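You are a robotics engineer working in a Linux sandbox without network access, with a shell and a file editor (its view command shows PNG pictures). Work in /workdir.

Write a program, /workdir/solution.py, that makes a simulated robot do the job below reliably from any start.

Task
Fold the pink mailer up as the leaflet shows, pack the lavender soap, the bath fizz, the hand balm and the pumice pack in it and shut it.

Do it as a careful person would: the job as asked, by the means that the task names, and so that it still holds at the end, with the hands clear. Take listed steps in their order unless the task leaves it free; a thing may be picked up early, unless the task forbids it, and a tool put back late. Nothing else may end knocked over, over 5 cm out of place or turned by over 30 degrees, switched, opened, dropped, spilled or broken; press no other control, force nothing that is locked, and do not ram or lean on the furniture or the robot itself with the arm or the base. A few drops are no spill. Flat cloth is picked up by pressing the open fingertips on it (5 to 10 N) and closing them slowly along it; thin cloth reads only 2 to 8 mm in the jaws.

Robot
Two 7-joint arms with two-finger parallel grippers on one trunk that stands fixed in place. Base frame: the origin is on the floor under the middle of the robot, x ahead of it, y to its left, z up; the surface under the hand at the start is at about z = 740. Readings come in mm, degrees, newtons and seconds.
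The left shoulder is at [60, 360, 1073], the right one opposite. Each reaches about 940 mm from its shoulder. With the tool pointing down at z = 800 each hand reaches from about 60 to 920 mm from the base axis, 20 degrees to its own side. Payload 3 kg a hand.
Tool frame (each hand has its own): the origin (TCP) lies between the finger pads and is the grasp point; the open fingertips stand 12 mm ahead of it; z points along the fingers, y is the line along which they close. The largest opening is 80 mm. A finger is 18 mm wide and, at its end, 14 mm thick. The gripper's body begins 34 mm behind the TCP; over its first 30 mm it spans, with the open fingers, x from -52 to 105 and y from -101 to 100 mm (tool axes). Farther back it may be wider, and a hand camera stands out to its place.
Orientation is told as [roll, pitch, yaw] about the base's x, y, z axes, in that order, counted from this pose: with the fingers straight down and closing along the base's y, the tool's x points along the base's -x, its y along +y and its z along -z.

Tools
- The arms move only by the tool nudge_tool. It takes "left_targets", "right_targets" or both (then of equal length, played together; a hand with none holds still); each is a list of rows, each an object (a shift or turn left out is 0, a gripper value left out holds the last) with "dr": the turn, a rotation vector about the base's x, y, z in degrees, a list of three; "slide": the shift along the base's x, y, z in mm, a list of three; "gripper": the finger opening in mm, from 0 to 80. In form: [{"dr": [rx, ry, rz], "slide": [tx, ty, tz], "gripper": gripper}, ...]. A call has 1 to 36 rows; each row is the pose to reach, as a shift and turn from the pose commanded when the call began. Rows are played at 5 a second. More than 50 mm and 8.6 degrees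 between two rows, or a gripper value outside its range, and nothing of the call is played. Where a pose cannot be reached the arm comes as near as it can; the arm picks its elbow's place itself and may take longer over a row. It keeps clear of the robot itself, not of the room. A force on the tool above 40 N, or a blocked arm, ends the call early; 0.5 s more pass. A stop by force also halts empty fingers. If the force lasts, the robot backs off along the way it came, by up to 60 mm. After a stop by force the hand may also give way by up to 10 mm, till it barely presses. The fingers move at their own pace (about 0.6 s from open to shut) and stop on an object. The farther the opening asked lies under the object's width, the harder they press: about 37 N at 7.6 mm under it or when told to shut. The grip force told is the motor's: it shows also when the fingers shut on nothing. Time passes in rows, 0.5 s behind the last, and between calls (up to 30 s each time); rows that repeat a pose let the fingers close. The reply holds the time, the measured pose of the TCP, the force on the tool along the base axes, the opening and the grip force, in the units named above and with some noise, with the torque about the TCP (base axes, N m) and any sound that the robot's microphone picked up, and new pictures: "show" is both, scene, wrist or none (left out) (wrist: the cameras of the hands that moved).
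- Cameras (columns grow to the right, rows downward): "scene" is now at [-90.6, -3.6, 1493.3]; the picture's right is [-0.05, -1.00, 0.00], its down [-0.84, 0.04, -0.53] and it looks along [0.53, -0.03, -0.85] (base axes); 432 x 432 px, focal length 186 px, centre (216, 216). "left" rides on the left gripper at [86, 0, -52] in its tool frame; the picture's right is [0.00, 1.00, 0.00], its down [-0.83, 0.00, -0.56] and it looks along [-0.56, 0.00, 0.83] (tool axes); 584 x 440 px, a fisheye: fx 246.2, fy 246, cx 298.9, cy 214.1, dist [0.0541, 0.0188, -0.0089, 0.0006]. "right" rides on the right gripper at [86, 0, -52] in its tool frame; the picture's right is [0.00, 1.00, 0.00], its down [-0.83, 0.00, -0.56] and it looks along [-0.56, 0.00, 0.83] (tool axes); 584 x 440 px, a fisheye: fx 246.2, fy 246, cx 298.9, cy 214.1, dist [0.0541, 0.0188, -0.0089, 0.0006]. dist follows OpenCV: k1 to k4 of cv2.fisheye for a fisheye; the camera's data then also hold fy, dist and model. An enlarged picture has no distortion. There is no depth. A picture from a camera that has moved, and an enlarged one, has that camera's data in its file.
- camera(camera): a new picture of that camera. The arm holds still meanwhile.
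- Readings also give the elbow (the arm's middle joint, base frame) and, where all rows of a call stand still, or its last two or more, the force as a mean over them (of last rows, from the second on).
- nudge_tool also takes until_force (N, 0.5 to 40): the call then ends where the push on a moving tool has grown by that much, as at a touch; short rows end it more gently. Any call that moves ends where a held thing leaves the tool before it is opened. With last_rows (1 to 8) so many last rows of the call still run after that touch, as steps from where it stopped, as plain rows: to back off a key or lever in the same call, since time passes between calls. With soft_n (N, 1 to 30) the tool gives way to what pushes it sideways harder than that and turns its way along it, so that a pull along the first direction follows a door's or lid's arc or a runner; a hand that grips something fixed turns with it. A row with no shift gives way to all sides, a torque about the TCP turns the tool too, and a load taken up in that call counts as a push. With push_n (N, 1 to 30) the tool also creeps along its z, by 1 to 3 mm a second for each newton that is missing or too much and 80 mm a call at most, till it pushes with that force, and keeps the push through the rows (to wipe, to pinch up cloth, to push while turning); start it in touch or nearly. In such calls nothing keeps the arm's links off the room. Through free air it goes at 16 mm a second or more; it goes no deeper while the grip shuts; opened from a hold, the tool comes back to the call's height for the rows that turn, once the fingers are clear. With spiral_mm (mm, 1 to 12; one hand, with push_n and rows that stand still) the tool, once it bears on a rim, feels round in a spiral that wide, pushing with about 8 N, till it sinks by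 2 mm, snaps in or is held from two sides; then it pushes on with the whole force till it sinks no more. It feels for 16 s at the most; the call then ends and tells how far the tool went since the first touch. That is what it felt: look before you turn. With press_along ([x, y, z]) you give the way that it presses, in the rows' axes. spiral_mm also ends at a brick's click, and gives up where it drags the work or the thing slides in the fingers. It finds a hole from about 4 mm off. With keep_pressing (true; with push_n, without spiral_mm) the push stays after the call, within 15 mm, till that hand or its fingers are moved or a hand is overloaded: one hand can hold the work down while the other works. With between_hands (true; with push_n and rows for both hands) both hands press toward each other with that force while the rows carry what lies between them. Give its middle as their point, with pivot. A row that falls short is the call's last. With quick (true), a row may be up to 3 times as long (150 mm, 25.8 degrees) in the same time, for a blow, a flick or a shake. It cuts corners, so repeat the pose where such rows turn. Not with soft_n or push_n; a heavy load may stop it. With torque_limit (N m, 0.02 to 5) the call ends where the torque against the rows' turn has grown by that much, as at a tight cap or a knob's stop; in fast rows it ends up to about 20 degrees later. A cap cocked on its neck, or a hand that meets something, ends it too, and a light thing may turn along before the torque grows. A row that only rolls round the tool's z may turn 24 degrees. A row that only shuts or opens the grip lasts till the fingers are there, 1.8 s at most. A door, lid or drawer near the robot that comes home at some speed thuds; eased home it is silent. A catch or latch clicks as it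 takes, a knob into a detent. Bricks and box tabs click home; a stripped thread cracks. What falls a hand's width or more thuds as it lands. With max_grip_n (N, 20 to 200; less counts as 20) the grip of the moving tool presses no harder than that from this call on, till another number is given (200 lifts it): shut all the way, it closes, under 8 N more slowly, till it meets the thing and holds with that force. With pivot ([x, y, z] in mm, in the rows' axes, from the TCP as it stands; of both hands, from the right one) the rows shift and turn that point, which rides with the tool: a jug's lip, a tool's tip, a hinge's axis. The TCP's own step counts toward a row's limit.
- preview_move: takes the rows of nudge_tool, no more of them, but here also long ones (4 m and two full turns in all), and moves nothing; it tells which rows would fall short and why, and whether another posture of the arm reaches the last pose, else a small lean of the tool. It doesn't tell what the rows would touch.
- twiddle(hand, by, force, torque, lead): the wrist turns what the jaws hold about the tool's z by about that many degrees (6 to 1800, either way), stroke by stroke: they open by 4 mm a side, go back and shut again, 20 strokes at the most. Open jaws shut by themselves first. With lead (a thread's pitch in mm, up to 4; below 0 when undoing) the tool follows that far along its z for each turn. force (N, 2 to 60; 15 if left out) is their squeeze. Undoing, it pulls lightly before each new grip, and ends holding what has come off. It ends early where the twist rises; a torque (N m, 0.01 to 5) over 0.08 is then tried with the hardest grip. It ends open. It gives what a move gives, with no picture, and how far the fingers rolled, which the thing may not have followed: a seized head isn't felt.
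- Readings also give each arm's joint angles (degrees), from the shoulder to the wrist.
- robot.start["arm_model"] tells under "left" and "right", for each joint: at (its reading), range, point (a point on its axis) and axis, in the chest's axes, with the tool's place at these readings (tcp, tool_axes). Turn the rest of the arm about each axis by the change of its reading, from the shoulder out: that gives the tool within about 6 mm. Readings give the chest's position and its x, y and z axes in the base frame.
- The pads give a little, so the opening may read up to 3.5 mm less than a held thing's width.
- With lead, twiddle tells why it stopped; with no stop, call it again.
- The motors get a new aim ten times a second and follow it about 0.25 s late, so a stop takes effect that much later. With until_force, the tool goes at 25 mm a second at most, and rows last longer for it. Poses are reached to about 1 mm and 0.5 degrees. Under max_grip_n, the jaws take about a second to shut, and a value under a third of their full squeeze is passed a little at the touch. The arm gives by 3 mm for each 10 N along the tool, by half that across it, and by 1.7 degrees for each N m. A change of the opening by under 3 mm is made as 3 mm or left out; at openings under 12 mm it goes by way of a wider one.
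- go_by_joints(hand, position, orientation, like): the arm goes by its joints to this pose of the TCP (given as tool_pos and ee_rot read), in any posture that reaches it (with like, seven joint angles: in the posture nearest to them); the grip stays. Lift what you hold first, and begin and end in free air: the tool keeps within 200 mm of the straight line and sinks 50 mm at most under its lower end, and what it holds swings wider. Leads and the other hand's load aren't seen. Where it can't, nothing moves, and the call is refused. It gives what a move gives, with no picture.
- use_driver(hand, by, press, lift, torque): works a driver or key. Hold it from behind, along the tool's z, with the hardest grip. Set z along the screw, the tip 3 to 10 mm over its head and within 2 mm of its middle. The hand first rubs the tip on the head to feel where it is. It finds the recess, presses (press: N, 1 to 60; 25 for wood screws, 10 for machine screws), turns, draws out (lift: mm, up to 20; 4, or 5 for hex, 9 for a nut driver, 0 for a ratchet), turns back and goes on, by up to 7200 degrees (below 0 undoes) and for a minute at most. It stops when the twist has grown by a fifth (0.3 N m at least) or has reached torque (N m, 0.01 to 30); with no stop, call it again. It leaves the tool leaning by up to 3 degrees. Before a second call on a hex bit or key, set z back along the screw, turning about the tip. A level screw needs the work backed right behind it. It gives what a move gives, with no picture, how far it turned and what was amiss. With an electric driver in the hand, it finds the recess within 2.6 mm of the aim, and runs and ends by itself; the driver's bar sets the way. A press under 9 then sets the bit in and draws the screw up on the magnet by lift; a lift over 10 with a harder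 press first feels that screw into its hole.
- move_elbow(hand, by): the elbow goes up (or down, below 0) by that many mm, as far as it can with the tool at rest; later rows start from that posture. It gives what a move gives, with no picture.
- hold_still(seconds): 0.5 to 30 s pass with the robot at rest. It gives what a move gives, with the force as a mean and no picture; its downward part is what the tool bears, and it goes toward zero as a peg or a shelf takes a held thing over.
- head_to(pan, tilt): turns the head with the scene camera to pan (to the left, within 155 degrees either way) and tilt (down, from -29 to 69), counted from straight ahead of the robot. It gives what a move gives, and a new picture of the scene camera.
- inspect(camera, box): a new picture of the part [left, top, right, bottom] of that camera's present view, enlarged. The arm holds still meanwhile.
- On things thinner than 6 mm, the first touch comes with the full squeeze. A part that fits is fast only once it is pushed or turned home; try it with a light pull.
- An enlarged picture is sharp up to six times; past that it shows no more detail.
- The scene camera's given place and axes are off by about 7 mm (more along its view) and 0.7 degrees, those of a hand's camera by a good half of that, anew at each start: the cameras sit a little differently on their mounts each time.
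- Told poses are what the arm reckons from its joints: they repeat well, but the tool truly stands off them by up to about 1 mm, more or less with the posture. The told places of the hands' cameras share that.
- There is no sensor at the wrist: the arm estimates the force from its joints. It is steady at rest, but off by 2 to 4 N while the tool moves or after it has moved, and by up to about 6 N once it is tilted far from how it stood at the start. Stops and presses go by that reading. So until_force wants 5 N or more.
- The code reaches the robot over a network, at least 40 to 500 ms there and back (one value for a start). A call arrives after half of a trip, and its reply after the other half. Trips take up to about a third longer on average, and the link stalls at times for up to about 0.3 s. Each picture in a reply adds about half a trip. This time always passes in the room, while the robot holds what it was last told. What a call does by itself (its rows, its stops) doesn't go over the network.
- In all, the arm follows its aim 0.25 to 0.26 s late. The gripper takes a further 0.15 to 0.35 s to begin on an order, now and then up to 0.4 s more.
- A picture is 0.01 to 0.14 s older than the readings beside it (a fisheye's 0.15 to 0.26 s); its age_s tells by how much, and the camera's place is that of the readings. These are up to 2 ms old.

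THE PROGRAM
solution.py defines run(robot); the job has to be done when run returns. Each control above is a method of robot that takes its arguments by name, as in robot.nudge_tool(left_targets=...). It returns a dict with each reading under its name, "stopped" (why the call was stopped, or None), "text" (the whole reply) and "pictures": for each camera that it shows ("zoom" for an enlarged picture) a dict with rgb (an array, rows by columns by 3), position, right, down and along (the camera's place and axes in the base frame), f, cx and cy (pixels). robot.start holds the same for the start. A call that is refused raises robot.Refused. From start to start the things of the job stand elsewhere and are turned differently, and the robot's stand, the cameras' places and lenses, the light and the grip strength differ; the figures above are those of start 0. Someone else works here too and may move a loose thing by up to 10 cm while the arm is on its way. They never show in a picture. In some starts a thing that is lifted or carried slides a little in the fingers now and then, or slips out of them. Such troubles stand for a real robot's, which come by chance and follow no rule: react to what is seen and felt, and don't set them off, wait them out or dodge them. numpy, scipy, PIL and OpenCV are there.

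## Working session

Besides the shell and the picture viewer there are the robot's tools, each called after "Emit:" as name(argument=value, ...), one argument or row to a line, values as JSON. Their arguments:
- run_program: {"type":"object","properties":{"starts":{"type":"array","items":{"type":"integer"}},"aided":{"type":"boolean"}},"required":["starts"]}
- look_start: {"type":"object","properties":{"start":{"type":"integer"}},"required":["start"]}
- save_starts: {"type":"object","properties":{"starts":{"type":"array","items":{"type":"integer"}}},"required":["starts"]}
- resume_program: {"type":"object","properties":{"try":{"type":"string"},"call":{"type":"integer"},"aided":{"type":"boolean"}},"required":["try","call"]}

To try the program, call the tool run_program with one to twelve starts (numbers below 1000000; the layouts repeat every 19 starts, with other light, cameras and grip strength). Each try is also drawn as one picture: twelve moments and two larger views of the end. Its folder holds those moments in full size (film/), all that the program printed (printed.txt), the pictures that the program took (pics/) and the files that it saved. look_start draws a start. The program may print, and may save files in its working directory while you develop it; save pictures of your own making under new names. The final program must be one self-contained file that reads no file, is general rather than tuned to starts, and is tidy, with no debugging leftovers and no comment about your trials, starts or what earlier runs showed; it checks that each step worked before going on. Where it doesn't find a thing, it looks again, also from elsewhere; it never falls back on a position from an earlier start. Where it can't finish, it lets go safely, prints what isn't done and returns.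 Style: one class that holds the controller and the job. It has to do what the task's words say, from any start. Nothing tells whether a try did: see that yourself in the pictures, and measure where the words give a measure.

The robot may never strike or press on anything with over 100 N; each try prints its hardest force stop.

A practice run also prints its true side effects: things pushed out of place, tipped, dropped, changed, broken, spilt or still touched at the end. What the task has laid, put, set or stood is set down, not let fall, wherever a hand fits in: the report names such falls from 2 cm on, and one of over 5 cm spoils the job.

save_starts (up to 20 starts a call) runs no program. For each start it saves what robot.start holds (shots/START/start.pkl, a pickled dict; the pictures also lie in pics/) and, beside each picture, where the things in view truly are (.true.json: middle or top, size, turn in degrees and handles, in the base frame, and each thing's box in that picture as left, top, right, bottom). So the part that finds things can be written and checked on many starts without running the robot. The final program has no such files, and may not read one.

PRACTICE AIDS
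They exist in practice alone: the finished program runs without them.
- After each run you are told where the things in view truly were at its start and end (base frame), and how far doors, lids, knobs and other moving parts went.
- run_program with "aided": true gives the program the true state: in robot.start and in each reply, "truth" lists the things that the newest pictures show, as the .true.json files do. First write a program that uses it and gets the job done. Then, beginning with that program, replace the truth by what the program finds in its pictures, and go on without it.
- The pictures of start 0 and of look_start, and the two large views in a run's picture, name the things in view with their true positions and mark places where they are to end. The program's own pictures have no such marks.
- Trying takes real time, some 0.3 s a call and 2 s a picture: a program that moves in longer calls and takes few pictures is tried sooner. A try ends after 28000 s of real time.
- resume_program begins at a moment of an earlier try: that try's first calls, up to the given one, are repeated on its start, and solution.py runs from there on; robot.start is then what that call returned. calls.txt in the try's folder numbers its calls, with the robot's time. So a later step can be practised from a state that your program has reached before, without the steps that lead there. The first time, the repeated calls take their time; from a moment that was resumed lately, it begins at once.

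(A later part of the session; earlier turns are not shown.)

```bash
cd /workdir; tail -60 runs/055_start0/solution.py | cut -c1-260; ls runs | tail -30; ls shots; cat dev/mock.py
```

```text
        P=lambda x,c,z=108: hand((x,51.6-c,z),(-cd(20),0,-sd(20)),cam=(0,0,-1))
        s.mv(S,[P(200,-38,150),P(150,-38),P(115,-38)],grip=32)
        s.mv(S,[P(115,0),P(104,10),P(88,11),P(58,11)],mm=14); s.log('wing',S)
        s.mv(S,[(P(58,6),20),(P(58,1.5+grip/4),grip),P(58,1.5+grip/4),P(58,1.5+grip/4)]); s.log('wing',S)
    def unwing(s,S):
        P=lambda x,c,z=108: hand((x,51.6-c,z),(-cd(20),0,-sd(20)),cam=(0,0,-1))
        s.mv(S,[(P(58,6),32),P(60,11),P(80,11),P(104,11),P(150,11,130),P(190,11,190)]); s.log('unwing',S)
    def tuck(s,S):
        def P(e,r=42): 
            n=np.array([-cd(e),-sd(e)]); c=np.array([51.6-r*sd(e),159.1+r*cd(e)])-1.4*n
            return hand((-10,c[0]+9*np.clip(cd(e)*5,-1,1),c[1]))
        s.mv(S,[hand((-150,40,250)),hand((-10,85,245)),hand((-10,75,200))],grip=0)
        s.mv(S,[P(e) for e in range(0,106,15)]+[P(112)],mm=15); s.log('tuck',S)
        s.mv(S,[P(e) for e in (95,75,55)]+[hand((-10,25,240))]); s.log('tuck rest',S)
    def shut(s,F,K):
        back=lambda y,z: hand((25,y,z),cam=(0,1,0))
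        front=lambda y,z,t=40: hand((-15,y,z),(0,sd(t),-cd(t)),off=(-9,0,12))
        s.both({K:[back(130,230),back(125,85)],F:[front(-120,200),front(-110,110)]},{K:80,F:0}); s.check('ready')
        s.mv(K,[back(85,78),back(66,60),back(63,40)],mm=15); s.check('pushed',150)
        s.mv(F,[front(-70,103),front(-55,100),front(-44,98)],mm=10); s.log('bend',F)
        s.both({K:[back(63,32)],F:[front(-38,90)]},mm=5); s.log('bend',F); s.check('bent',130)
        s.both({K:[back(63,22)],F:[front(-43,74)]},mm=5); s.log('in',F)
        s.mv(F,[front(-75,90),front(-70,130,25),front(-30,110,25),front(-30,80,25)]); s.check('over',130)
        s.both({K:[back(70,60),back(100,160)],F:[front(-32,70,25),front(-33,62,25)]},mm=15); s.log('down',F)
        s.sh(F,(0,0,-15),until_force=15,mm=2); s.log('home',F); s.last=s.robot.hold_still(seconds=4)
        s.sh(F,(0,-40,100)); s.check('end',130); s.play({h:[s.rest(h)] for h in OTHER}); s.check('end',130)

def need(ok,what):
    if not ok: raise RuntimeError(what)
def run(robot):
    b=Job(robot); L,R='left','right'
    if robot.start.get('time',999)<5:
        b.play({h:[b.rest(h)] for h in OTHER}); r=robot.head_to(pan=0,tilt=52); b.scene=r['pictures']['scene']; b.survey(); b.frame(r); t=b.truth(r)
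        b.check('start',300); t.update(b.truth(b.seen)); b.frame({'truth':list(t.values())}); b.check('startl',260,at=(np.linalg.inv(b.B)@[580,330,740,1])[:3],cams=()); b.check('startr',260,at=(np.linalg.inv(b.B)@[580,-330,740,1])[:3],cams=())
        b.park(t); b.find('parked',half=300); m,path=b.route(); b.drag(path); b.m=m; K,F=(L,R) if m>0 else (R,L)
        b.front(F,K); b.back(F,K); b.take(K)
        x=float(np.clip(470,b.edge+90,470+min(b.room(np.array([(680,-110),(680,0),(680,110)])).min(),0)))
        b.go(F,b.rest(F)); b.carry(K,T((x,0,740),rot('z',-90))); b.find('carried'); s='r' if m>0 else 'l'
        b.front_ear(F); b.mv(K,b.lc(K),grip=40); b.mv(K,b.wall(110)); b.find('front ear')
        b.take_lid(K,b.A.get('bw',73),b.A.get('lid',-9)); b.find('lid set')
        b.back_ear(F); b.back_ear2(F); b.find('ears')
        b.under(K,F,143); b.roll(F,K); b.latch(F); need(b.A.get(s+'wt',90)>78,'latch 1')
    else:
        b.scene=robot.camera(camera='scene')['pictures']['scene']; b.B=T((471,0,740),rot('z',-90)); m=1; K,F=L,R; b.foot=np.array([(720,-150),(720,250.)])
    b.mv(K,b.corner(90,-1)); b.mv(K,b.lc(K),grip=56); b.mv(K,[b.corner(90,-1,70),b.wall(190,-170)]); b.m=-m; b.find('side 1')
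    b.mv(F,[T((0,-25,0))@b.hold(130,87),b.hold(70,87),b.hold(27,87)],grip=30); b.mv(F,b.lc(F),grip=0); b.log('took',F); b.find('took')
    b.front_ear(K); b.back_ear(K); b.back_ear2(K); b.find('ears')
    b.under(F,K,100,17); b.roll(K); b.latch(K); need(b.A.get(('l' if m>0 else 'r')+'wt',90)>78,'latch 2')
    b.mv(F,b.lc(F),grip=30); b.mv(F,b.hold(120)); b.play({h:[b.rest(h)] for h in OTHER}); b.m=1; b.find('tray',half=170)
    b.pack(); b.find('packed',half=170); lid=b.A.get('lid',0)
    b.mv(L,[b.wall(200,-150),b.corner(89,lid,70),b.corner(89,lid,15),b.corner(89,lid)],grip=56); b.mv(L,b.lc(L),grip=0); b.mv(L,b.corner(90,0)); b.log('lid',L)
    b.wing(R); b.check('wing')
    b.mv(L,b.lc(L),grip=56); b.mv(L,[b.corner(90,0,70),b.wall(200,-190)])
    b.m=-1; b.wing(L,8); b.last=robot.hold_still(seconds=2); b.unwing(L); b.m=1; b.check('wing rest')
    b.tuck(L); b.unwing(R); b.find('flaps',half=170,at=(0,30,100))
    b.shut(L,R)
_run=run
def run(robot):
    try: _run(robot)
    except RuntimeError as e: print('ABORT',e)
039_start2
039_start3
040_start11
041_start11
042_start11
043_start11
044_start11
045_start11
046_start11
047_start11
048_start11
049_start11
050_start11
051_start11
052_start11
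053_start11
054_start11
055_start0
055_start1
055_start10
055_start13
055_start18
055_start2
055_start5
055_start8
056_start11
057_start11
058_start11
059_start11
060_start11
0
1
10
11
12
13
14
15
16
17
18
2
3
4
5
6
7
8
9
"""Dry run of solution.py: kinematic only; checks row limits and counts time."""
import sys,pickle,runpy,copy,json,numpy as np,io,contextlib
from scipy.spatial.transform import Rotation as Rot
R0=np.diag([-1.,1,-1])
class Refused(Exception): pass
class Mock:
    Refused=Refused
    def __init__(s,yaw=-90,c=(470,0)):
        s.start=pickle.load(open('shots/11/start.pkl','rb')); s.t=0; s.calls=0
        s.start['truth']=[dict(name='pink mailer',centre=[*c,741],yaw=yaw,tilt=0)]+[dict(name=n,centre=[x,y,749],yaw=0) for n,x,y in (('lavender soap',480,470),('bath fizz',570,470),('hand balm',480,-470),('pumice pack',570,-420))]
        s.r=dict(s.start); s.r['stopped']=None; s.r['text']='time'
    def out(s): s.calls+=1; s.r['time']=s.t; return dict(s.r)
    def nudge_tool(s,**k):
        n=0; f=3 if k.get('quick') else 1
        for h in ('left','right'):
            rows=k.get(h+'_targets')
            if not rows: continue
            assert 1<=len(rows)<=36; n=len(rows); p,R=np.zeros(3),Rot.identity()
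            for i,r in enumerate(rows):
                q,Q=np.array(r['slide']),Rot.from_rotvec(r['dr'],degrees=True)
                if np.linalg.norm(q-p)>50*f or np.degrees((Q*R.inv()).magnitude())>8.6*f: raise Refused('row %d %s %s'%(i,q-p,np.degrees((Q*R.inv()).magnitude())))
                p,R=q,Q
                if 'gripper' in r: assert 0<=r['gripper']<=80; s.r[h+'_width']=max(r['gripper'],3)
            s.r[h+'_tool_pos']=(s.r[h+'_tool_pos']+p).round(2).tolist()
            s.r[h+'_ee_rot']=(R*Rot.from_euler('xyz',s.r[h+'_ee_rot'],degrees=True)).as_euler('xyz',degrees=True).tolist()
        s.t+=.2*n+.8; return s.out()
    def camera(s,camera): s.t+=.5; return dict(s.out(),pictures={camera:s.start['pictures'][camera]})
    def inspect(s,camera,box): s.t+=.5; return dict(s.out(),pictures={'zoom':s.start['pictures'][camera]})
    def head_to(s,**k): return s.camera('scene')
    def hold_still(s,seconds): s.t+=seconds; return s.out()
    def __getattr__(s,n): return lambda **k: s.out()
m=Mock(*map(float,sys.argv[1:2])); m.start['time']=float(sys.argv[2]) if len(sys.argv)>2 else 0
buf=io.StringIO()
with contextlib.redirect_stdout(buf): runpy.run_path('solution.py')['run'](m)
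print('mock ok: %d calls, %.0f s'%(m.calls,m.t))
```

```bash
cd /workdir; for d in runs/055_start*; do echo == $d; cut -c1-200 $d/printed.txt | head -70; done | head -230
```

```text
== runs/055_start0
edge 410.0 foot [[893.0, -257.0], [953.0, 171.0]] 1.37
# start t=1 [569.0, 51.0, 741.0] 107.0 0 
# startl t=1 [569.0, 51.0, 741.0] 107.0 0 
# startr t=1 [569.0, 51.0, 741.0] 107.0 0 
parked lavender soap 43.8 -19
# item t=18 [569.0, 51.0, 741.0] 107.0 0 
parked bath fizz 39.2 65
# item t=32 [569.0, 51.0, 741.0] 107.0 0 
parked hand balm 29.3 100
parked pumice pack 35.0 -54
# parked t=53 [569.0, 51.0, 741.0] 107.0 0 
route m -1 [[557.0, 60.0, 144.0], [545.0, 70.0, 180.0]] clear 139 support 116
# notch t=57 [569.0, 51.0, 741.0] 107.0 0 
 left [411.6, -49.2, 752.6] [-0.1, 0.1, -0.1] err [-0.5 -0.6 -0.4] F [-0.8, 0.2, -1.6] w 0.0
 right [677.5, -48.5, 753.4] [-0.1, 0.0, 0.0] err [-0.4  0.1  0.4] F [1.1, -0.1, 0.5] w 0.0
  note: left hand out of reach, approached as far as the arm can: row 6 (row 6: the arm would meet the other arm; short by 15.0 mm and 0.0 degrees)
 left [402.9, -50.8, 907.6] [-0.1, 0.0, -0.1] err [0. 0. 0.] F [-2.0, -0.5, -0.5] w 0.0
 right [686.5, -51.2, 922.0] [0.0, 0.0, 0.0] err [0. 0. 0.] F [1.1, -0.4, -0.1] w 0.0
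[28.6, 12.6, 21.4, 130.1, -7.2, 38.3, 55.1] [33.5, 35.5, -8.8, 90.1, 6.2, 54.8, 22.7]
ABORT short
== runs/055_start1
edge 250.0 foot [[655.0, -296.0], [803.0, 110.0]] 1.13
# start t=2 [458.0, -13.0, 741.0] -99.0 0 
# startl t=2 [458.0, -13.0, 741.0] -99.0 0 
# startr t=2 [458.0, -13.0, 741.0] -99.0 0 
parked lavender soap 43.4 70
# item t=16 [458.0, -13.0, 741.0] -99.0 0 
parked hand balm 29.1 6
parked pumice pack 34.8 -40
# parked t=34 [458.0, -13.0, 741.0] -99.0 0 
route m -1 [[367.0, 28.0, -140.0], [455.0, 70.0, -180.0]] clear 31 support 146
# notch t=37 [458.0, -13.0, 741.0] -99.0 0 
 left [587.8, -48.5, 753.0] [0.1, -0.1, 0.0] err [-0.1  0.1  0. ] F [1.3, 1.8, -0.1] w 0.0
 right [321.8, -48.4, 753.4] [-0.2, 0.1, 0.1] err [-0.3  0.2  0.4] F [-0.8, 0.7, 0.1] w 0.0
# dragged t=50 [443.0, 75.0, 742.0] -177.0 0 
# calib t=54 [443.0, 75.0, 742.0] -177.0 0 
0 l tip [ -28 -107    1] F [ -1 -12   2] w0 box [-1  1  2] 0 
  note: left hand out of reach, approached as far as the arm can: row 3 (row 3: the arm would meet the other arm; short by 2.0 mm and 5.0 degrees)
 left [409.4, 195.0, 753.0] [0.3, -0.1, 3.0] err [0. 0. 0.] F [-1.2, 11.6, 1.7] w 0.0
 right [437.7, -1.6, 757.7] [-0.1, -26.0, 92.8] err [ 0.3 -1.   6.6] F [-1.1, -2.6, 17.5] w 80.1
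[-117.3, -25.7, 154.8, 150.0, 57.7, 12.3, -14.4] [31.9, 31.9, 13.6, 129.4, 79.2, 12.8, -127.4]
ABORT short
== runs/055_start10
edge 198.0 foot [[633.0, -269.0], [722.0, 153.0]] 1.32
# start t=3 [343.0, -81.0, 741.0] -103.0 0 
# startl t=3 [343.0, -81.0, 741.0] -103.0 0 
# startr t=3 [343.0, -81.0, 741.0] -103.0 0 
parked lavender soap 43.6 62
# item t=20 [343.0, -81.0, 741.0] -103.0 0 
parked bath fizz 38.7 -81
parked pumice pack 35.0 74
# parked t=40 [343.0, -81.0, 741.0] -103.0 0 
route m -1 [[389.0, -6.0, -142.0], [435.0, 70.0, -180.0]] clear 38 support 195
# notch t=44 [343.0, -81.0, 741.0] -103.0 0 
 left [567.5, -49.3, 753.2] [0.0, -0.1, -0.2] err [-0.4 -0.7  0.2] F [-1.4, 1.9, -1.0] w 0.0
 right [301.5, -48.9, 753.2] [-0.1, 0.1, -0.1] err [-0.6 -0.3  0.2] F [-1.3, 0.9, -2.0] w 0.0
# dragged t=55 [426.0, 74.0, 742.0] -178.0 0 
# calib t=59 [426.0, 74.0, 742.0] -178.0 0 
0 l tip [ -28 -107    1] F [ -2 -11   0] w0 box [-1  1  2] -0 
58 l tip [-28 -24 122] F [-2 -2  0] w0 box [-1 25 44] -0 bw=54 fw=9 row=3
off l tip [ -28 -155   70] F [ 0 -2 -2] w0 box [-1  0 18] -0 bw=19 fw=5 low=3 row=3
under l tip [-28 -88  22] F [-1 -3 -1] w0 box [-1  0 19] -0 bw=20 fw=5 row=3
55 l tip [-28 -29 103] F [ 0 -3 -1] w0 box [ 0 20 45] -0 bw=56 fw=6 row=3
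20 l tip [-28 -79  41] F [-2  0 -2] w0 box [-1  1 24] -0 bw=26 fw=6 row=3
unheld l tip [-28 -82  41] F [-3  0 -2] w0 box [-1  1 23] -0 bw=24 fw=6
reheld r tip [-9  3  7] F [ 2 -4 20] w80 box [ 0 -2  2] -0 bw=14 fw=49
# reheld t=98 [426.0, 68.0, 742.0] -178.0 0 bw=14 fw=50
139 l tip [-28 -24  31] F [-2 -7  3] w0 box [0 1 1] -0 bw=14 fw=137 lfe=-4 rfe=-4
pressed l tip [-28 -22  30] F [-1 -1  5] w0 box [-1  3  1] 1 bw=14 fw=136 lfe=-4 rfe=-4
pressed l tip [-28 -21  26] F [-1 -1 11] w0 box [-1  3  1] 1 bw=14 fw=141 lfe=-12 rfe=-12
free l tip [-29 -24  24] F [-2 -3  9] w0 box [-1  1  1] 1 bw=16 fw=142 lfe=-12 rfe=-12
under r tip [-15 244  44] F [-1  1 -2] w0 box [-1  1  1] 1 bw=19 fw=142 lfe=-12 rfe=-12
up r tip [-15 127 179] F [-1  1 -4] w0 box [-1  1  1] 1 bw=63 fw=142 lfe=-12 lid=9 rfe=-12 tf=2
72 r tip [-13  73  51] F [3 5 8] w0 box [-1  1  1] 1 bw=76 fw=142 lid=3 rfe=-12
120 r tip [-14  34  47] F [0 2 4] w0 box [-1  1  1] 1 bw=118 fw=142 rfe=-12
139 r tip [-14  24  40] F [-1  7  6] w0 box [-1  1  1] 1 bw=131 fw=142 lid=-12 rfe=-12
pressed r tip [-14  23  38] F [-2  5  3] w0 box [-1  0  1] 1 bw=132 fw=140 lid=-14 rfe=-10
pressed r tip [-14  21  32] F [ 1  1 17] w0 box [-1  0  1] 1 bw=138 fw=140 lbe=-5 lid=-25 rbe=-5 rfe=-9
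released l tip [-29 -24  26] F [0 0 4] w0 box [0 4 1] 1 bw=78 fw=138 lfe=-5 lid=-10 rfe=-5
released l tip [  -1 -218  170] F [-2 -1 -1] w0 box [-2 19  2] 2 bw=76 fw=85 lid=-10
# walls t=137 [414.0, 103.0, 741.0] 158.0 0 bw=78 fw=84 lid=-9
  note: stopped in row 5 (right hand): the force on the tool passed its limit at 40 N (the readings are from after the stop) (hand on the other arm); the commanded pose is now the measured one
 left [419.1, 288.8, 921.5] [-0.1, -9.7, -87.9] err [1.6 3.8 1.5] F [-2.1, 0.2, 0.2] w 0.0
 right [359.4, 178.9, 880.0] [0.9, 0.3, -18.2] err [0. 0. 0.] F [-0.5, -0.6, -1.0] w 36.1
[-103.2, 53.8, 100.9, 157.9, -58.1, 53.1, -40.1] [102.2, 35.0, -44.2, 111.5, 34.2, 46.3, 57.1]
ABORT short
== runs/055_start13
edge 438.0 foot [[896.0, -76.0], [971.0, 350.0]] 1.33
# start t=2 [586.0, 15.0, 741.0] -122.0 0 
# startl t=2 [586.0, 15.0, 741.0] -122.0 0 
# startr t=2 [586.0, 15.0, 741.0] -122.0 0 
parked lavender soap 43.4 -26
# item t=18 [586.0, 15.0, 741.0] -122.0 0 
parked hand balm 29.1 21
parked pumice pack 34.7 49
# parked t=39 [586.0, 15.0, 741.0] -122.0 0 
route m -1 [[580.0, 42.0, -151.0], [573.0, 70.0, -180.0]] clear 63 support 135
# notch t=42 [586.0, 15.0, 741.0] -122.0 0 
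 left [705.9, -49.3, 753.0] [0.0, 0.0, -0.1] err [ 0.  -0.7  0. ] F [0.6, 1.1, -1.0] w 0.0
 right [439.9, -48.8, 753.2] [0.0, 0.0, 0.0] err [-0.2 -0.2  0.2] F [-0.2, 0.1, -0.3] w 0.0
# dragged t=55 [575.0, 67.0, 742.0] -179.0 0 
# calib t=59 [575.0, 67.0, 742.0] -179.0 0 
0 l tip [ -29 -107    1] F [-1 -8  0] w0 box [-1  0  2] -0 
58 l tip [-28 -24 122] F [ 0 -4  1] w0 box [-2 25 44] -0 bw=55 fw=5 low=2 row=2
off l tip [ -29 -154   70] F [ 1  1 -1] w0 box [-3  0 19] -0 bw=20 low=2 row=2
under l tip [-29 -87  23] F [ 0 -2 -2] w0 box [-3  0 21] -0 bw=22 row=2
55 l tip [-29 -29 104] F [ 1 -2 -2] w0 box [-2 20 45] -0 bw=56 low=2 row=2
20 l tip [-28 -79  41] F [0 1 0] w0 box [-3  1 25] -0 bw=26 row=2
unheld l tip [-28 -82  41] F [0 1 0] w0 box [-1  0 25] -0 bw=26
reheld r tip [-9  2  8] F [-2 -3 16] w80 box [-2 -1  3] 1 bw=17 fw=45
# reheld t=96 [577.0, 60.0, 743.0] -178.0 1 bw=16 fw=45
139 l tip [-28 -23  31] F [ 1 -5  4] w0 box [-1  2  1] 0 bw=15 fw=136 lfe=-2 rfe=-2
pressed l tip [-27 -22  30] F [ 0 -3  3] w0 box [-1  3  1] 0 bw=16 fw=136 lfe=-4 rfe=-4
pressed l tip [-27 -21  26] F [ 0  0 14] w0 box [-1  3  1] 0 bw=16 fw=141 lfe=-12 rfe=-12
free l tip [-27 -24  25] F [ 0 -1 11] w0 box [-1  1  1] 0 bw=17 fw=142 lfe=-12 rfe=-12
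under r tip [-13 245  45] F [ 2  1 -2] w0 box [-1  1  1] 0 bw=19 fw=142 lfe=-12 rfe=-12
up r tip [-13 127 179] F [ 1  1 -4] w0 box [-1  1  1] 0 bw=63 fw=142 lfe=-12 lid=9 rfe=-12 tf=2
72 r tip [-13  73  52] F [-1  5  7] w0 box [-1  1  1] 0 bw=77 fw=142 lid=3 rfe=-12
120 r tip [-13  33  48] F [1 1 4] w0 box [-1  1  1] 0 bw=118 fw=142 rfe=-12
139 r tip [-13  22  41] F [-2  5 10] w0 box [-1  1  1] 0 bw=132 fw=142 lid=-13 rfe=-12
pressed r tip [-11  22  37] F [1 5 3] w0 box [-2  1  1] 0 bw=135 fw=139 lid=-18 rfe=-9
pressed r tip [-11  20  31] F [ 1  0 18] w0 box [-2  1  1] 0 bw=140 fw=139 lbe=-9 lid=-28 rbe=-9 rfe=-7
released l tip [-26 -23  27] F [ 0 -1  3] w0 box [-2  4  1] 0 bw=79 fw=138 lfe=-5 lid=-12 rfe=-5
released l tip [   1 -217  170] F [ 0  1 -2] w0 box [-2 19  2] 2 bw=78 fw=85 lid=-12
# walls t=136 [568.0, 96.0, 742.0] 158.0 0 bw=79 fw=84 lid=-11
  note: stopped in row 5 (right hand): the force on the tool passed its limit at 40 N (the readings are from after the stop) (hand on the other arm); the commanded pose is now the measured one
 left [574.0, 282.6, 921.9] [-0.4, -10.2, -88.1] err [3.5 5.7 1.9] F [1.3, -0.7, -0.8] w 0.0
 right [512.9, 174.2, 879.0] [1.1, 0.4, -19.2] err [0. 0. 0.] F [0.2, -0.4, 0.5] w 36.1
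[-61.5, 20.6, 67.4, 133.4, -14.1, 38.5, -72.6] [58.9, 39.4, -11.2, 91.0, 10.3, 49.8, 62.8]
ABORT short
== runs/055_start18
edge 190.0 foot [[739.0, -186.0], [635.0, 233.0]] 1.39
# start t=2 [392.0, 54.0, 741.0] -88.0 0 
# startl t=2 [392.0, 54.0, 741.0] -88.0 0 
# startr t=2 [392.0, 54.0, 741.0] -88.0 0 
parked lavender soap 43.7 -4
# item t=16 [392.0, 54.0, 741.0] -88.0 0 
parked bath fizz 38.9 22
# item t=25 [392.0, 54.0, 741.0] -88.0 0 
parked hand balm 29.2 -36
parked pumice pack 34.8 79
# parked t=45 [392.0, 54.0, 741.0] -88.0 0 
route m 1 [[353.0, -68.0, -44.0], [435.0, -70.0, 0.0]] clear 23 support 195
# notch t=47 [392.0, 54.0, 741.0] -88.0 0 
  note: stopped in row 19 (right hand): the force on the tool passed its limit at 40 N (the readings are from after the stop); the commanded pose is now the measured one
 left [338.6, 105.6, 753.2] [-0.1, 0.0, 0.0] err [0. 0. 0.] F [-1.5, 0.4, 0.9] w 0.0
 right [535.8, -62.7, 752.4] [-0.1, 0.0, 0.1] err [0. 0. 0.] F [-1.9, 0.6, -0.8] w 0.0
[-47.6, -70.6, 111.7, 148.4, 98.1, 62.3, -14.4] [19.5, 36.2, 10.9, 121.7, -16.5, 23.6, 43.5]
ABORT short
== runs/055_start2
edge 310.0 foot [[764.0, -346.0], [883.0, 69.0]] 1.34
# start t=2 [485.0, 48.0, 741.0] 122.0 0 
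# startl t=2 [485.0, 48.0, 741.0] 122.0 0 
# startr t=2 [485.0, 48.0, 741.0] 122.0 0 
parked lavender soap 43.7 -51
# item t=20 [485.0, 48.0, 741.0] 122.0 0 
parked bath fizz 38.9 69
# item t=34 [485.0, 48.0, 741.0] 122.0 0 
parked hand balm 29.2 82
parked pumice pack 35.1 37
# parked t=56 [485.0, 48.0, 741.0] 122.0 0 
route m -1 [[470.0, 59.0, 151.0], [455.0, 70.0, 180.0]] clear 71 support 136
# notch t=60 [485.0, 48.0, 741.0] 122.0 0 
  note: stopped in row 5 (right hand): the force on the tool passed its limit at 40 N (the readings are from after the stop); the commanded pose is now the measured one
 left [302.0, 54.7, 752.9] [-0.2, 0.1, -0.1] err [0. 0. 0.] F [0.1, 0.8, 0.5] w 0.0
 right [492.0, -122.2, 752.9] [0.0, 0.0, -0.1] err [0. 0. 0.] F [-0.9, -1.2, 0.3] w 10.0
[27.4, 23.4, 14.5, 151.5, -44.0, 7.9, 84.4] [56.9, 32.4, -22.5, 133.6, 37.2, 19.8, 2.2]
ABORT short
== runs/055_start5
edge 330.0 foot [[754.0, -234.0], [859.0, 185.0]] 1.36
# start t=1 [631.0, 36.0, 741.0] 66.0 0 
# startl t=1 [631.0, 36.0, 741.0] 66.0 0 
# startr t=1 [631.0, 36.0, 741.0] 66.0 0 
parked lavender soap 43.7 21
# item t=15 [631.0, 36.0, 741.0] 66.0 0 
parked bath fizz 38.9 -60
# item t=25 [631.0, 36.0, 741.0] 66.0 0 
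parked hand balm 29.2 -45
parked pumice pack 34.7 -64
# parked t=44 [631.0, 36.0, 741.0] 66.0 0 
route m 1 [[548.0, -17.0, 33.0], [465.0, -70.0, 0.0]] clear 62 support 135
# notch t=48 [631.0, 36.0, 741.0] 66.0 0 
 left [598.3, 48.3, 753.0] [0.0, 0.0, -0.1] err [ 0.4 -0.3  0. ] F [-0.1, 1.1, -0.4] w 0.0
 right [332.3, 48.9, 753.5] [-0.1, 0.1, -0.1] err [0.2 0.3 0.5] F [-0.2, -0.5, -0.3] w 0.0
# dragged t=59 [475.0, -76.0, 742.0] 3.0 0 
# calib t=62 [475.0, -76.0, 742.0] 3.0 0 
0 r tip [ -29 -108    1] F [  0 -10   2] w0 box [0 1 2] 0 
58 r tip [-29 -25 122] F [ 0 -1  0] w0 box [ 2 25 44] 0 bw=55 fw=7 low=3 row=2
off r tip [ -28 -156   70] F [ 0 -1  0] w0 box [ 1 -1 19] 0 bw=19 fw=3 low=3 row=3
under r tip [-29 -88  22] F [-1  1  0] w0 box [ 1  0 20] 0 bw=21 fw=3 low=3
55 r tip [-29 -30 104] F [ 2 -1 -2] w0 box [ 2 20 45] 0 bw=56 fw=3 low=2
20 r tip [-29 -80  41] F [0 1 1] w0 box [ 1  1 24] 0 bw=26 fw=3 low=2
unheld r tip [-29 -83  41] F [-1  1  1] w0 box [ 1 -1 24] -0 bw=26 fw=3
reheld l tip [-9  2  7] F [-6 -2 17] w80 box [ 2 -2  2] -0 bw=14 fw=49
# reheld t=98 [477.0, -70.0, 742.0] 2.0 0 bw=14 fw=49
139 r tip [-28 -24  31] F [-2 -4  4] w0 box [0 1 1] 1 bw=14 fw=136 lfe=-3 rfe=-3
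pressed r tip [-28 -22  29] F [-2 -1  6] w0 box [0 4 1] -0 bw=16 fw=136 lfe=-4 rfe=-4
pressed r tip [-28 -23  25] F [ 0 -1 13] w0 box [0 4 1] -0 bw=16 fw=140 lfe=-10 rfe=-10
free r tip [-28 -24  24] F [ 1 -2 12] w0 box [0 2 1] -0 bw=16 fw=142 lfe=-12 rfe=-12
under l tip [-14 243  44] F [-4  0 -1] w0 box [0 3 1] -0 bw=19 fw=142 lfe=-11 rfe=-11
up l tip [-13 125 179] F [-4  3 -3] w0 box [0 3 1] -0 bw=64 fw=142 lfe=-11 lid=9 rfe=-11 tf=2
  note: stopped in row 11 (left hand): the force on the tool passed its limit at 40 N (the readings are from after the stop); the commanded pose is now the measured one
 left [459.6, 14.5, 799.8] [0.1, -48.6, -87.8] err [0. 0. 0.] F [-2.3, 2.8, -1.1] w 3.2
 right [450.2, -101.4, 774.1] [-0.1, -38.5, 92.7] err [ 0.  -1.   3.4] F [-1.0, -3.1, 4.8] w 0.0
[-1.9, 32.2, 37.2, 131.3, 100.4, 22.8, -157.3] [-43.9, 57.1, 49.2, 142.3, -56.5, 2.1, -44.7]
ABORT short
== runs/055_start8
edge 294.0 foot [[885.0, -259.0], [751.0, 151.0]] 1.32
# start t=2 [509.0, 28.0, 741.0] -34.0 0 
# startl t=2 [509.0, 28.0, 741.0] -34.0 0 
# startr t=2 [509.0, 28.0, 741.0] -34.0 0 
parked lavender soap 43.5 2
# item t=16 [509.0, 28.0, 741.0] -34.0 0 
parked bath fizz 38.7 -41
# item t=27 [509.0, 28.0, 741.0] -34.0 0 
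parked hand balm 28.8 -4
  note: stopped in row 5 (right hand): the held thing left the tool; the commanded pose is now the measured one
parked pumice pack 34.6 9
# parked t=43 [509.0, 28.0, 741.0] -34.0 0 
route m 1 [[482.0, -21.0, -17.0], [455.0, -70.0, -0.0]] clear 43 support 161
# notch t=48 [509.0, 28.0, 741.0] -34.0 0 
 left [322.1, 47.6, 753.3] [0.0, 0.0, -0.1] err [-0.  -1.   0.3] F [0.9, -0.6, -0.5] w 0.0
 right [587.6, 48.6, 753.3] [0.1, -0.1, -0.2] err [-0.3 -0.   0.3] F [0.0, -0.9, 1.7] w 0.0
# dragged t=60 [457.0, -67.0, 742.0] -1.0 0 
# calib t=64 [457.0, -67.0, 742.0] -1.0 0 
0 r tip [ -27 -108    1] F [ -2 -10   6] w0 box [0 0 2] 0 
58 r tip [-27 -24 122] F [-1 -1  3] w0 box [ 1 25 45] 0 bw=56 fw=5 low=2
off r tip [ -28 -155   70] F [-1  0  2] w0 box [ 1 -1 20] 0 bw=21 low=2 row=2
under r tip [-27 -88  22] F [-1  0  2] w0 box [ 1  0 21] 0 bw=22 low=2
```

```bash
cd /workdir; tail -n +22 runs/055_start8/printed.txt | cut -c1-200; echo; cut -c1-200 runs/054_start11/printed.txt; echo ; cut -c1-200 runs/057_start11/printed.txt; echo; cut -c1-200 runs/060_start11/printed.txt
```

```text
under r tip [-27 -88  22] F [-1  0  2] w0 box [ 1  0 21] 0 bw=22 low=2
55 r tip [-28 -29 103] F [ 0 -2  0] w0 box [ 1 19 45] 0 bw=57 low=2
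20 r tip [-28 -80  40] F [-1 -1  2] w0 box [ 1  1 25] 0 bw=26 low=2
unheld r tip [-28 -83  40] F [-2 -1  2] w0 box [ 0 -1 24] 0 bw=26
reheld l tip [-9  2  8] F [-2 -5 20] w80 box [ 1 -3  3] 0 bw=16 fw=47
# reheld t=103 [458.0, -62.0, 743.0] -1.0 1 bw=16 fw=47
139 r tip [-29 -24  29] F [-1 -4  6] w0 box [0 1 1] 0 bw=15 fw=136 lfe=-3 rfe=-3
pressed r tip [-28 -22  29] F [-2  0  7] w0 box [0 3 1] -1 bw=16 fw=137 lfe=-6 rfe=-6
pressed r tip [-28 -22  25] F [-2 -1 18] w0 box [0 3 1] -1 bw=16 fw=142 lfe=-13 rfe=-13
free r tip [-28 -24  23] F [-2 -1 16] w0 box [0 1 1] -1 bw=17 fw=142 lfe=-13 rfe=-13
under l tip [-15 244  44] F [ 0  0 -2] w0 box [0 1 1] -1 bw=18 fw=142 lfe=-13 rfe=-13
up l tip [-14 125 179] F [-1  0 -3] w0 box [0 1 1] -1 bw=63 fw=142 lfe=-13 lid=9 rfe=-13 tf=2
  note: stopped in row 11 (left hand): the force on the tool passed its limit at 40 N (the readings are from after the stop); the commanded pose is now the measured one
 left [446.4, 22.0, 800.7] [-0.3, -48.3, -91.3] err [0. 0. 0.] F [-0.9, 1.6, -0.9] w 9.6
 right [429.1, -92.4, 774.1] [-0.5, -38.3, 89.3] err [ 0.  -1.3  3.9] F [-1.2, -1.9, 5.2] w 0.0
[36.9, 24.5, -3.1, 134.7, 102.6, 41.3, -151.8] [-34.1, 51.7, 40.3, 140.6, -78.8, -7.9, -16.2]
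ABORT short

# side 1 t=249 [471.0, 0.0, 741.0] -90.0 0 bw=91 fw=88 lid=-2 rfe=89 riw=89 row=90 rwt=90
took r tip [-71 -53  27] F [1 1 1] w3 box [0 0 3] 0 bw=91 fw=88 lid=-2 rfe=89 riw=89.1 row=90 rwt=90.2
# took t=257 [471.0, 0.0, 743.0] -90.0 1 bw=91 fw=88 lid=-2 rfe=89 riw=89 row=90 rwt=90
fe l tip [ 60 -32  20] F [1 0 1] w80 box [-1  0  3] 0 fw=88 lfe=166 riw=89.1 row=90 rwt=90.2
fe rest l tip [151 -25  98] F [0 0 1] w80 box [-1  0  3] 0 bw=91 fw=88 lfe=86 riw=89.1 row=90 rwt=90.2
low l tip [131  22  24] F [0 0 2] w80 box [-1  0  3] 0 fw=88 lfe=86 riw=89.1 row=90 rwt=90.2
be l tip [94 -2 24] F [1 1 2] w40 box [1 1 3] -1 fw=89 lbe=108 lfe=116 riw=89.1 row=90 rwt=90.2
be rest l tip [197  10 119] F [0 0 0] w40 box [-1  0  3] 0 bw=91 fw=89 lbe=54 riw=89.1 row=90 rwt=90.2
be2 l tip [73 24 24] F [0 0 0] w80 box [0 1 2] -1 fw=88 lbe=145 lfe=86 riw=89.1 row=90 rwt=90.2
dwelt box [0 1 2] -1 fw=88 lbe=145 lfe=86 riw=89.1 row=90 rwt=90.2
be2 rest l tip [151  10  97] F [0 0 2] w80 box [-1  0  3] 0 bw=90 fw=88 lbe=83 riw=89.1 row=90 rwt=90.2
# ears t=292 [471.0, 1.0, 743.0] -90.0 1 bw=90 fw=88 lbe=83 rbe=89 riw=89 row=90 rwt=90
tilt l tip [240 -11  52] F [-1  0  2] w0 box [ 6  0 38] 0 bw=90 fw=88 rbe=89 riw=89.1 row=90 rwt=90.2
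under l tip [196 -10  53] F [-1  0  0] w0 box [ 5  0 38] 0 bw=90 fw=88 rbe=89 riw=89.1 row=90 rwt=90.2
down l tip [178 -10  64] F [1 1 2] w0 box [1 0 3] -1 fw=88 lbe=83 lfe=86 liw=9.5 low=31 lwt=10.2 rbe=89 riw=89.1 row=90 rwt=90.2
roll l tip [ 83 -10  90] F [2 0 1] w50 box [1 0 2] 0 fw=88 lfe=90 liw=12.1 low=90 lwt=18.5 rbe=89 riw=89.1 row=90 rwt=90.2
roll l tip [ 55 -10  45] F [ 0 -2  3] w50 box [ 0 -1  2] 0 fw=88 lbe=90 lfe=90 liw=13.6 low=90 lwt=99.1 rbe=89 riw=89.1 row=90 rwt=90.2
roll l tip [ 87 -10  20] F [-2 -1  3] w28 box [ 0 -1  2] 0 fw=88 lbe=90 lfe=90 liw=57.3 low=90 lwt=99.1 rbe=89 riw=89.1 row=90 rwt=90.2
pinch l tip [ 95 -10  17] F [-1  1  6] w9 box [ 0 -1  2] 0 fw=87 lbe=90 lfe=90 liw=109.0 low=90 lwt=71.1 rbe=89 riw=89.1 row=90 rwt=90.2
load l tip [ 95 -10  16] F [ 3 -6 26] w9 box [ 0 -1  2] 0 fw=87 lbe=90 lfe=90 liw=103.4 low=90 lwt=77.0 rbe=89 riw=89.1 row=90 rwt=90.2
  note: heard: click
seat l tip [94 -9 15] F [ 1 -2 22] w16 box [0 0 2] 0 fw=87 lbe=90 lfe=90 liw=88.6 low=90 lwt=90.6 rbe=89 riw=89.1 row=90 rwt=90.2
# latched t=316 [471.0, 1.0, 743.0] -90.0 2 fw=89 lbe=89 lfe=89 liw=89 low=90 lwt=91 rbe=89 riw=89 row=90 rwt=90
# tray t=324 [469.0, 1.0, 741.0] -90.0 0 lbe=89 lfe=89 liw=89 low=90 lwt=91 riw=89 row=90 rwt=90
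  note: stopped in row 11 (left hand): the held thing left the tool; the commanded pose is now the measured one
# carried t=334 [469.0, 1.0, 741.0] -90.0 0 bw=90 fw=89 lfe=89 lid=-3 liw=89 low=90 lwt=91 riw=89 rwt=90
  note: stopped in row 7 (left hand): the force on the tool passed its limit at 50 N (the readings are from after the stop); the commanded pose is now the measured one
 left [463.8, 67.5, 812.5] [-0.7, -0.1, 0.1] err [0. 0. 0.] F [2.0, 0.4, 6.5] w 0.0
 right [429.5, -330.4, 1032.0] [0.1, 0.0, 0.1] err [-0.5 -0.4  0. ] F [0.2, -0.3, -1.0] w 30.0
[-33.3, 48.2, 64.6, 131.8, -67.1, 46.2, 79.6] [-121.1, 45.4, 128.9, 151.1, -37.1, 66.5, 34.5]
ABORT short

left off r tip [ 59  50 108] F [0 0 0] w6 box [-2  4  2] -3 bw=90 fw=90 rfe=89 riw=89.2 rlw=172 row=90 rwt=90.1
behind l tip [124  98 108] F [17  1  2] w44 box [ 5 10  1] -5 bw=90 lbe=89 llw=11 lwt=90.6 riw=89.2 rlw=172 row=90 rwt=90.1
wing l tip [115  60 108] F [-1  1  1] w44 box [-4  8  2] -6 lbe=89 liw=88.7 llw=64 low=90 lwt=90.6 riw=89.2 rlw=172 row=90 rwt=90.1
wing l tip [104  49 107] F [0 2 1] w44 box [-3  6  2] -4 lbe=89 liw=88.7 llw=77 low=90 lwt=90.6 riw=89.2 rlw=172 row=90 rwt=90.1
# w1 t=437 [475.0, 4.0, 742.0] -94.0 0 lbe=89 liw=89 llw=78 low=90 lwt=91 riw=89 rlw=172 row=90 rwt=90
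wing l tip [ 89  48 108] F [0 1 3] w44 box [-3  6  2] -4 lbe=89 liw=88.7 llw=97 low=90 lwt=90.6 riw=89.2 rlw=172 row=90 rwt=90.1
# w2 t=439 [475.0, 4.0, 742.0] -94.0 0 lbe=89 liw=89 llw=97 low=90 lwt=91 riw=89 rlw=172 row=90 rwt=90
wing l tip [ 58  47 107] F [-1 -1  2] w44 box [-3  7  2] -4 lbe=89 liw=88.7 llw=134 low=90 lwt=90.6 riw=89.2 rlw=172 row=90 rwt=90.1
# w3 t=441 [476.0, 5.0, 742.0] -94.0 0 lbe=89 liw=89 llw=133 low=90 lwt=91 riw=89 rlw=172 row=90 rwt=90
wing l tip [ 59  49 108] F [-2  4  2] w8 box [0 0 2] 0 lbe=89 liw=88.8 llw=171 low=90 lwt=90.5 riw=89.2 rlw=172 row=90 rwt=90.1
unwing l tip [190  45 189] F [-1  1  2] w44 box [-2  4  2] -2 bw=91 fw=90 llw=98 rfe=89 riw=89.2 rlw=172 row=90 rwt=90.1
# wing rest t=450 [473.0, 4.0, 741.0] -92.0 0 bw=91 fw=90 llw=98 lwt=90 rfe=89 riw=89 rlw=172 row=90 rwt=90
tuck l tip [ -9   2 147] F [1 1 5] w0 box [-2  3  2] -1 bw=91 fw=90 llw=98 lwt=90.5 riw=89.2 rlw=172 row=90 rwt=90.1 tf=108
tuck rest l tip [-10  24 240] F [-1  0  2] w0 box [-4  5  2] -3 bw=90 fw=90 llw=98 lwt=90.5 riw=89.2 rlw=172 row=90 rwt=90.1 tf=55
unwing r tip [189  47 191] F [-2  0  0] w44 box [-4  5  1] -3 bw=90 fw=90 lid=-3 llw=98 lwt=90.5 riw=89.2 rlw=104 row=90 rwt=90.1 tf=55
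tidied left [47.3, -37.7, -41.3, 152.3, -27.3, 60.7, 26.5] [4.8, -28.7, -0.1, 153.5, -0.3, 55.2, 4.8] 2.3 s [ 0.2  0.4 -0.1]
# flaps t=471 [474.0, 5.0, 741.0] -93.0 0 lid=-3 liw=89 llw=98 low=90 lwt=90 riw=89 rlw=104 row=90 rwt=90 tf=55
ready l tip [-30  55 205] F [1 2 2] w36 box [0 0 1] 0 bw=90 lid=-3 liw=88.8 llw=98 lwt=90.5 riw=89.2 rlw=104 row=90 rwt=90.1 tf=55
lid 36 l tip [-30 -21 145] F [-1  2  4] w36 box [-1 -5  1] 1 bw=91 fw=90 lid=26 liw=88.8 llw=98 low=90 lwt=90.5 rlw=103 rwt=90.1 tf=82
# lid36 t=484 [469.0, 7.0, 741.0] -92.0 0 bw=91 fw=90 lfe=89 lid=26 liw=89 llw=98 low=90 lwt=90 rlw=103 rwt=90 tf=82
stop r tip [ 9 61 43] F [2 2 0] w80 box [-1 -5  1] 1 bw=91 fw=90 lid=26 llw=98 lwt=90.5 riw=89.2 rlw=103 row=90 rwt=90.1 tf=82
tuck 92 l tip [-29 -30 120] F [ -4 -16  20] w34 box [-1  3  7] -1 bw=90 fw=90 lid=54 llw=98 lwt=90.5 riw=89.3 rlw=103 row=90 rwt=90.0 tf=70
tuck 108 l tip [-28 -30 110] F [ -4 -24  21] w34 box [ 1  3 13] -2 bw=89 fw=90 lfe=89 lid=66 llw=98 lwt=90.5 riw=89.3 rlw=103 rwt=90.0 tf=70
# tuck108 t=493 [477.0, 4.0, 753.0] -95.0 13 bw=89 fw=90 lfe=89 lid=66 liw=89 llw=98 lwt=90 riw=89 rlw=103 rwt=90 tf=70
in l tip [-29 -32  80] F [ 2 -3  5] w37 box [0 4 1] -2 bw=91 fw=91 lfe=89 lid=67 liw=88.8 llw=98 low=90 lwt=90.4 riw=89.3 rlw=103 tf=94
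# in t=496 [478.0, 5.0, 741.0] -95.0 0 bw=91 fw=91 lfe=89 lid=67 liw=89 llw=98 low=90 lwt=90 riw=89 rlw=103 rwt=90 tf=94
down l tip [-30 -53  65] F [0 1 4] w58 box [0 2 1] -1 bw=91 fw=91 lfe=89 lid=85 llw=98 low=90 lwt=90.4 riw=89.3 rlw=103 rwt=90.0 tf=54
# down t=501 [476.0, 5.0, 741.0] -94.0 0 bw=91 fw=91 lfe=89 lid=84 liw=89 llw=98 low=90 lwt=90 riw=89 rlw=103 rwt=90 tf=54
home l tip [-29 -53  63] F [0 0 7] w58 box [0 2 1] -1 bw=91 fw=91 lfe=89 lid=86 liw=88.8 llw=98 low=90 lwt=90.4 riw=89.3 rlw=103 rwt=90.0 tf=41
home l tip [-29 -53  63] F [1 0 5] w58 box [0 2 1] -1 bw=91 fw=91 lfe=89 lid=86 liw=88.8 llw=98 low=90 lwt=90.4 riw=89.3 rlw=103 rwt=90.0 tf=41
  note: left hand out of reach, approached as far as the arm can: row 2 (row 2: the arm would meet the other arm; short by 9.0 mm and 0.0 degrees)
 left [423.1, 37.7, 825.6] [2.1, -0.1, -93.4] err [0. 0. 0.] F [-0.4, -0.8, 2.9] w 57.6
 right [549.2, -8.5, 796.6] [-0.4, -35.1, 176.2] err [0. 0. 0.] F [0.5, -2.0, -0.5] w 79.8
[15.4, 18.2, 23.5, 140.4, -21.9, 22.6, -35.4] [52.4, 53.3, -29.6, 84.4, 40.8, 84.5, -167.1]
ABORT short

tidied left [-117.7, 48.2, 126.2, 150.6, -40.1, 68.6, 37.0] [4.7, -29.0, 0.1, 153.7, -0.3, 55.1, 4.8] 4.9 s [-0.5 -0.5  0.3]
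tidied right [-121.0, 45.2, 128.8, 151.0, -37.0, 66.4, 34.4] [4.5, -28.7, 0.1, 153.5, 0.2, 55.3, 4.2] 5.0 s [-0.4 -0.3 -0.3]
# tray t=336 [469.0, 1.0, 741.0] -90.0 0 lfe=89 liw=89 low=90 lwt=91 rfe=89 riw=89 row=90 rwt=90
  note: stopped in row 5 (left hand): the held thing left the tool; the commanded pose is now the measured one
# slipped t=346 [469.0, 1.0, 741.0] -90.0 0 lbe=89 lfe=89 lid=-3 liw=89 low=90 lwt=91 rfe=89 riw=89 row=90 rwt=90
packed lavender soap 44 l tip [-34  -4  16] F [ 1 -1  2] w50 box [0 0 1] 0 bw=90 fw=89 lid=-3 liw=88.6 low=90 lwt=90.7 riw=89.1 row=90 rwt=90.2
packed bath fizz 39 l tip [34 -3 16] F [1 1 2] w46 box [0 0 1] 0 bw=90 fw=89 lid=-3 liw=88.6 low=90 lwt=90.7 riw=89.1 row=90 rwt=90.2
tidied left [42.5, -35.5, -36.8, 152.5, -23.8, 59.5, 23.7] [4.7, -28.7, 0.1, 153.3, -0.1, 55.5, 4.7] 2.1 s [ 0.  -0.2  0.4]
  note: stopped in row 5 (right hand): the held thing left the tool; the commanded pose is now the measured one
# slipped t=393 [469.0, 1.0, 741.0] -90.0 0 lid=-3 liw=89 low=90 lwt=91 riw=89 row=90 rwt=90
packed hand balm 29 r tip [-34  -5  29] F [0 1 0] w36 box [0 0 1] 0 bw=90 fw=89 lid=-3 liw=88.6 low=90 lwt=90.7 riw=89.1 row=90 rwt=90.2
packed pumice pack 35 r tip [34 -4 29] F [1 1 5] w42 box [0 0 1] 0 bw=90 fw=89 lid=-3 liw=88.6 low=90 lwt=90.7 riw=89.1 row=90 rwt=90.2
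tidied right [40.2, -34.6, -34.6, 152.5, -22.2, 58.9, 22.4] [4.7, -28.7, -0.1, 153.4, -0.1, 55.3, 4.5] 2.1 s [ 0.5 -0.4 -0.3]
# packed t=429 [469.0, 1.0, 741.0] -90.0 0 lid=-3 liw=89 low=90 lwt=91 riw=89 row=90 rwt=90
{'lavender soap': [478.0, 35.0, 752.0], 'bath fizz': [478.0, -33.0, 752.0], 'hand balm': [477.0, 35.0, 770.0], 'pumice pack': [477.0, -33.0, 770.0]}
lid l tip [-71  52 144] F [1 1 2] w3 box [1 1 2] 0 bw=90 fw=89 liw=88.6 low=90 lwt=90.7 rwt=90.2
behind r tip [116 107 108] F [-1 -1  0] w45 box [1 1 2] 0 liw=88.6 low=90 lwt=90.6 riw=89.1 row=90 rwt=90.2
wing r tip [ 58  48 108] F [0 0 0] w45 box [0 1 2] 0 bw=90 liw=88.7 lwt=90.6 riw=89.2 rlw=142 row=90 rwt=90.1
wing r tip [ 59  50 108] F [-2  1  1] w6 box [1 1 2] 0 bw=90 liw=88.7 lwt=90.6 riw=89.2 rlw=172 row=90 rwt=90.1
left off r tip [ 58  50 108] F [-2  0 -1] w6 box [1 1 1] 0 bw=90 fw=90 lwt=90.6 riw=89.2 rlw=172 row=90 rwt=90.1
behind l tip [115 108 108] F [-1  0  2] w44 box [0 1 1] 0 bw=91 low=90 lwt=90.6 riw=89.2 rlw=172 row=90 rwt=90.1
wing l tip [ 57  48 108] F [0 0 2] w44 box [1 1 2] 1 liw=88.7 llw=144 low=90 lwt=90.6 riw=89.2 rlw=172 row=90 rwt=90.1
wing l tip [ 58  50 108] F [-2  1  1] w8 box [0 1 1] 0 liw=88.7 llw=172 low=90 lwt=90.5 riw=89.2 rlw=172 row=90 rwt=90.1
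unwing l tip [190  47 190] F [-1  1  1] w44 box [0 1 2] 0 bw=91 fw=90 llw=99 lwt=90.5 riw=89.2 rlw=172 row=90 rwt=90.1
tuck l tip [-10   4 148] F [1 1 6] w0 box [ 1 -1  1] 3 bw=91 fw=90 llw=99 lwt=90.5 riw=89.2 rlw=172 row=90 rwt=90.1 tf=110
tuck rest l tip [-10  25 240] F [ 1 -1  1] w0 box [0 1 2] 1 bw=91 fw=90 llw=99 lwt=90.5 riw=89.2 rlw=172 row=90 rwt=90.1 tf=56
unwing r tip [190  47 190] F [-1 -1 -1] w44 box [-2  2  1] -2 bw=91 fw=90 lid=-3 llw=99 lwt=90.5 riw=89.2 rlw=104 row=90 rwt=90.1 tf=56
# flaps t=482 [471.0, 3.0, 741.0] -92.0 0 lid=-3 liw=89 llw=99 low=90 lwt=90 riw=89 rlw=104 row=90 rwt=90 tf=56
{'lavender soap': [476.0, 37.0, 752.0], 'bath fizz': [474.0, -31.0, 752.0], 'hand balm': [476.0, 37.0, 770.0], 'pumice pack': [474.0, -31.0, 770.0]}
ready l tip [-30  72 194] F [2 0 1] w60 box [0 0 1] -0 bw=91 lid=-3 liw=88.8 llw=99 lwt=90.5 riw=89.2 rlw=104 row=90 rwt=90.1 tf=56
lid 13 l tip [-30  31 159] F [1 1 3] w60 box [ 0 -1  1] -0 bw=91 fw=90 lid=14 liw=88.8 llw=99 low=90 lwt=90.5 rlw=103 rwt=90.1 tf=72
lid 30 l tip [-30   0 132] F [-1 -1  6] w50 box [ 0 -1  1] -0 bw=91 fw=90 lid=32 liw=88.8 llw=99 low=90 lwt=90.5 rlw=103 rwt=90.1 tf=88
lid 38 l tip [-30 -12 122] F [0 0 6] w42 box [0 2 1] -0 bw=91 fw=90 lid=40 liw=88.8 llw=99 low=90 lwt=90.5 rlw=103 rwt=90.1 tf=89
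stop r tip [10 60 43] F [1 4 0] w80 box [-1  1  1] -0 bw=91 fw=90 lid=38 llw=99 lwt=90.5 riw=89.2 rlw=103 row=90 rwt=90.1 tf=94
tuck 115 l tip [-30 -18  96] F [ 0 -4  5] w40 box [-1  0  1] -0 bw=91 fw=90 lid=53 liw=88.8 llw=99 low=90 lwt=90.5 riw=89.2 rlw=103 tf=113
 r tip [10 59 43] F [1 4 0] w80 box [-1  0  1] -0 bw=91 fw=90 lid=53 liw=88.8 llw=99 low=90 lwt=90.5 riw=89.2 rlw=103 tf=113
in l tip [-30 -24  83] F [ 2 -2  4] w39 box [-1  0  1] -0 bw=91 fw=90 lid=62 liw=88.8 llw=99 low=90 lwt=90.5 riw=89.2 rlw=103 tf=113
in l tip [-30 -27  78] F [-1  1  4] w41 box [-1 -2  1] -0 bw=91 fw=89 lid=64 liw=88.8 llw=99 low=90 lwt=90.5 riw=89.2 rlw=103 tf=111
# in t=508 [469.0, 4.0, 741.0] -92.0 0 bw=91 fw=89 lid=64 liw=89 llw=99 low=90 lwt=90 riw=89 rlw=103 tf=111
down l tip [-29 -53  65] F [ 1 -1  5] w58 box [ 0 -5  1] 1 bw=91 fw=89 lid=85 liw=88.8 llw=99 low=90 lwt=90.5 rfe=89 rlw=103 tf=94
home l tip [-29 -53  58] F [-2 -3 14] w58 box [ 0 -5  1] 1 bw=91 fw=89 lid=92 liw=88.8 llw=99 low=90 lwt=90.5 rfe=89 rlw=103 tf=88
home l tip [-29 -53  58] F [-2 -3 13] w58 box [ 0 -5  1] 1 bw=91 fw=89 lid=92 liw=88.8 llw=99 low=90 lwt=90.5 rfe=89 rlw=103 tf=88
off l tip [-30 -53 113] F [0 0 2] w58 box [ 0 -5  1] 1 bw=91 fw=89 lid=92 liw=88.8 llw=99 low=90 lwt=90.5 row=90 rwt=90.1 tf=88
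# end t=528 [466.0, 3.0, 741.0] -91.0 0 fw=89 lid=92 liw=89 llw=99 low=90 lwt=90 rfe=89 riw=89 rlw=103 row=90 rwt=90
# end t=540 [466.0, 3.0, 741.0] -91.0 0 fw=89 lid=92 liw=89 llw=99 low=90 lwt=90 rfe=89 riw=89 rlw=103 row=90 rwt=90
```

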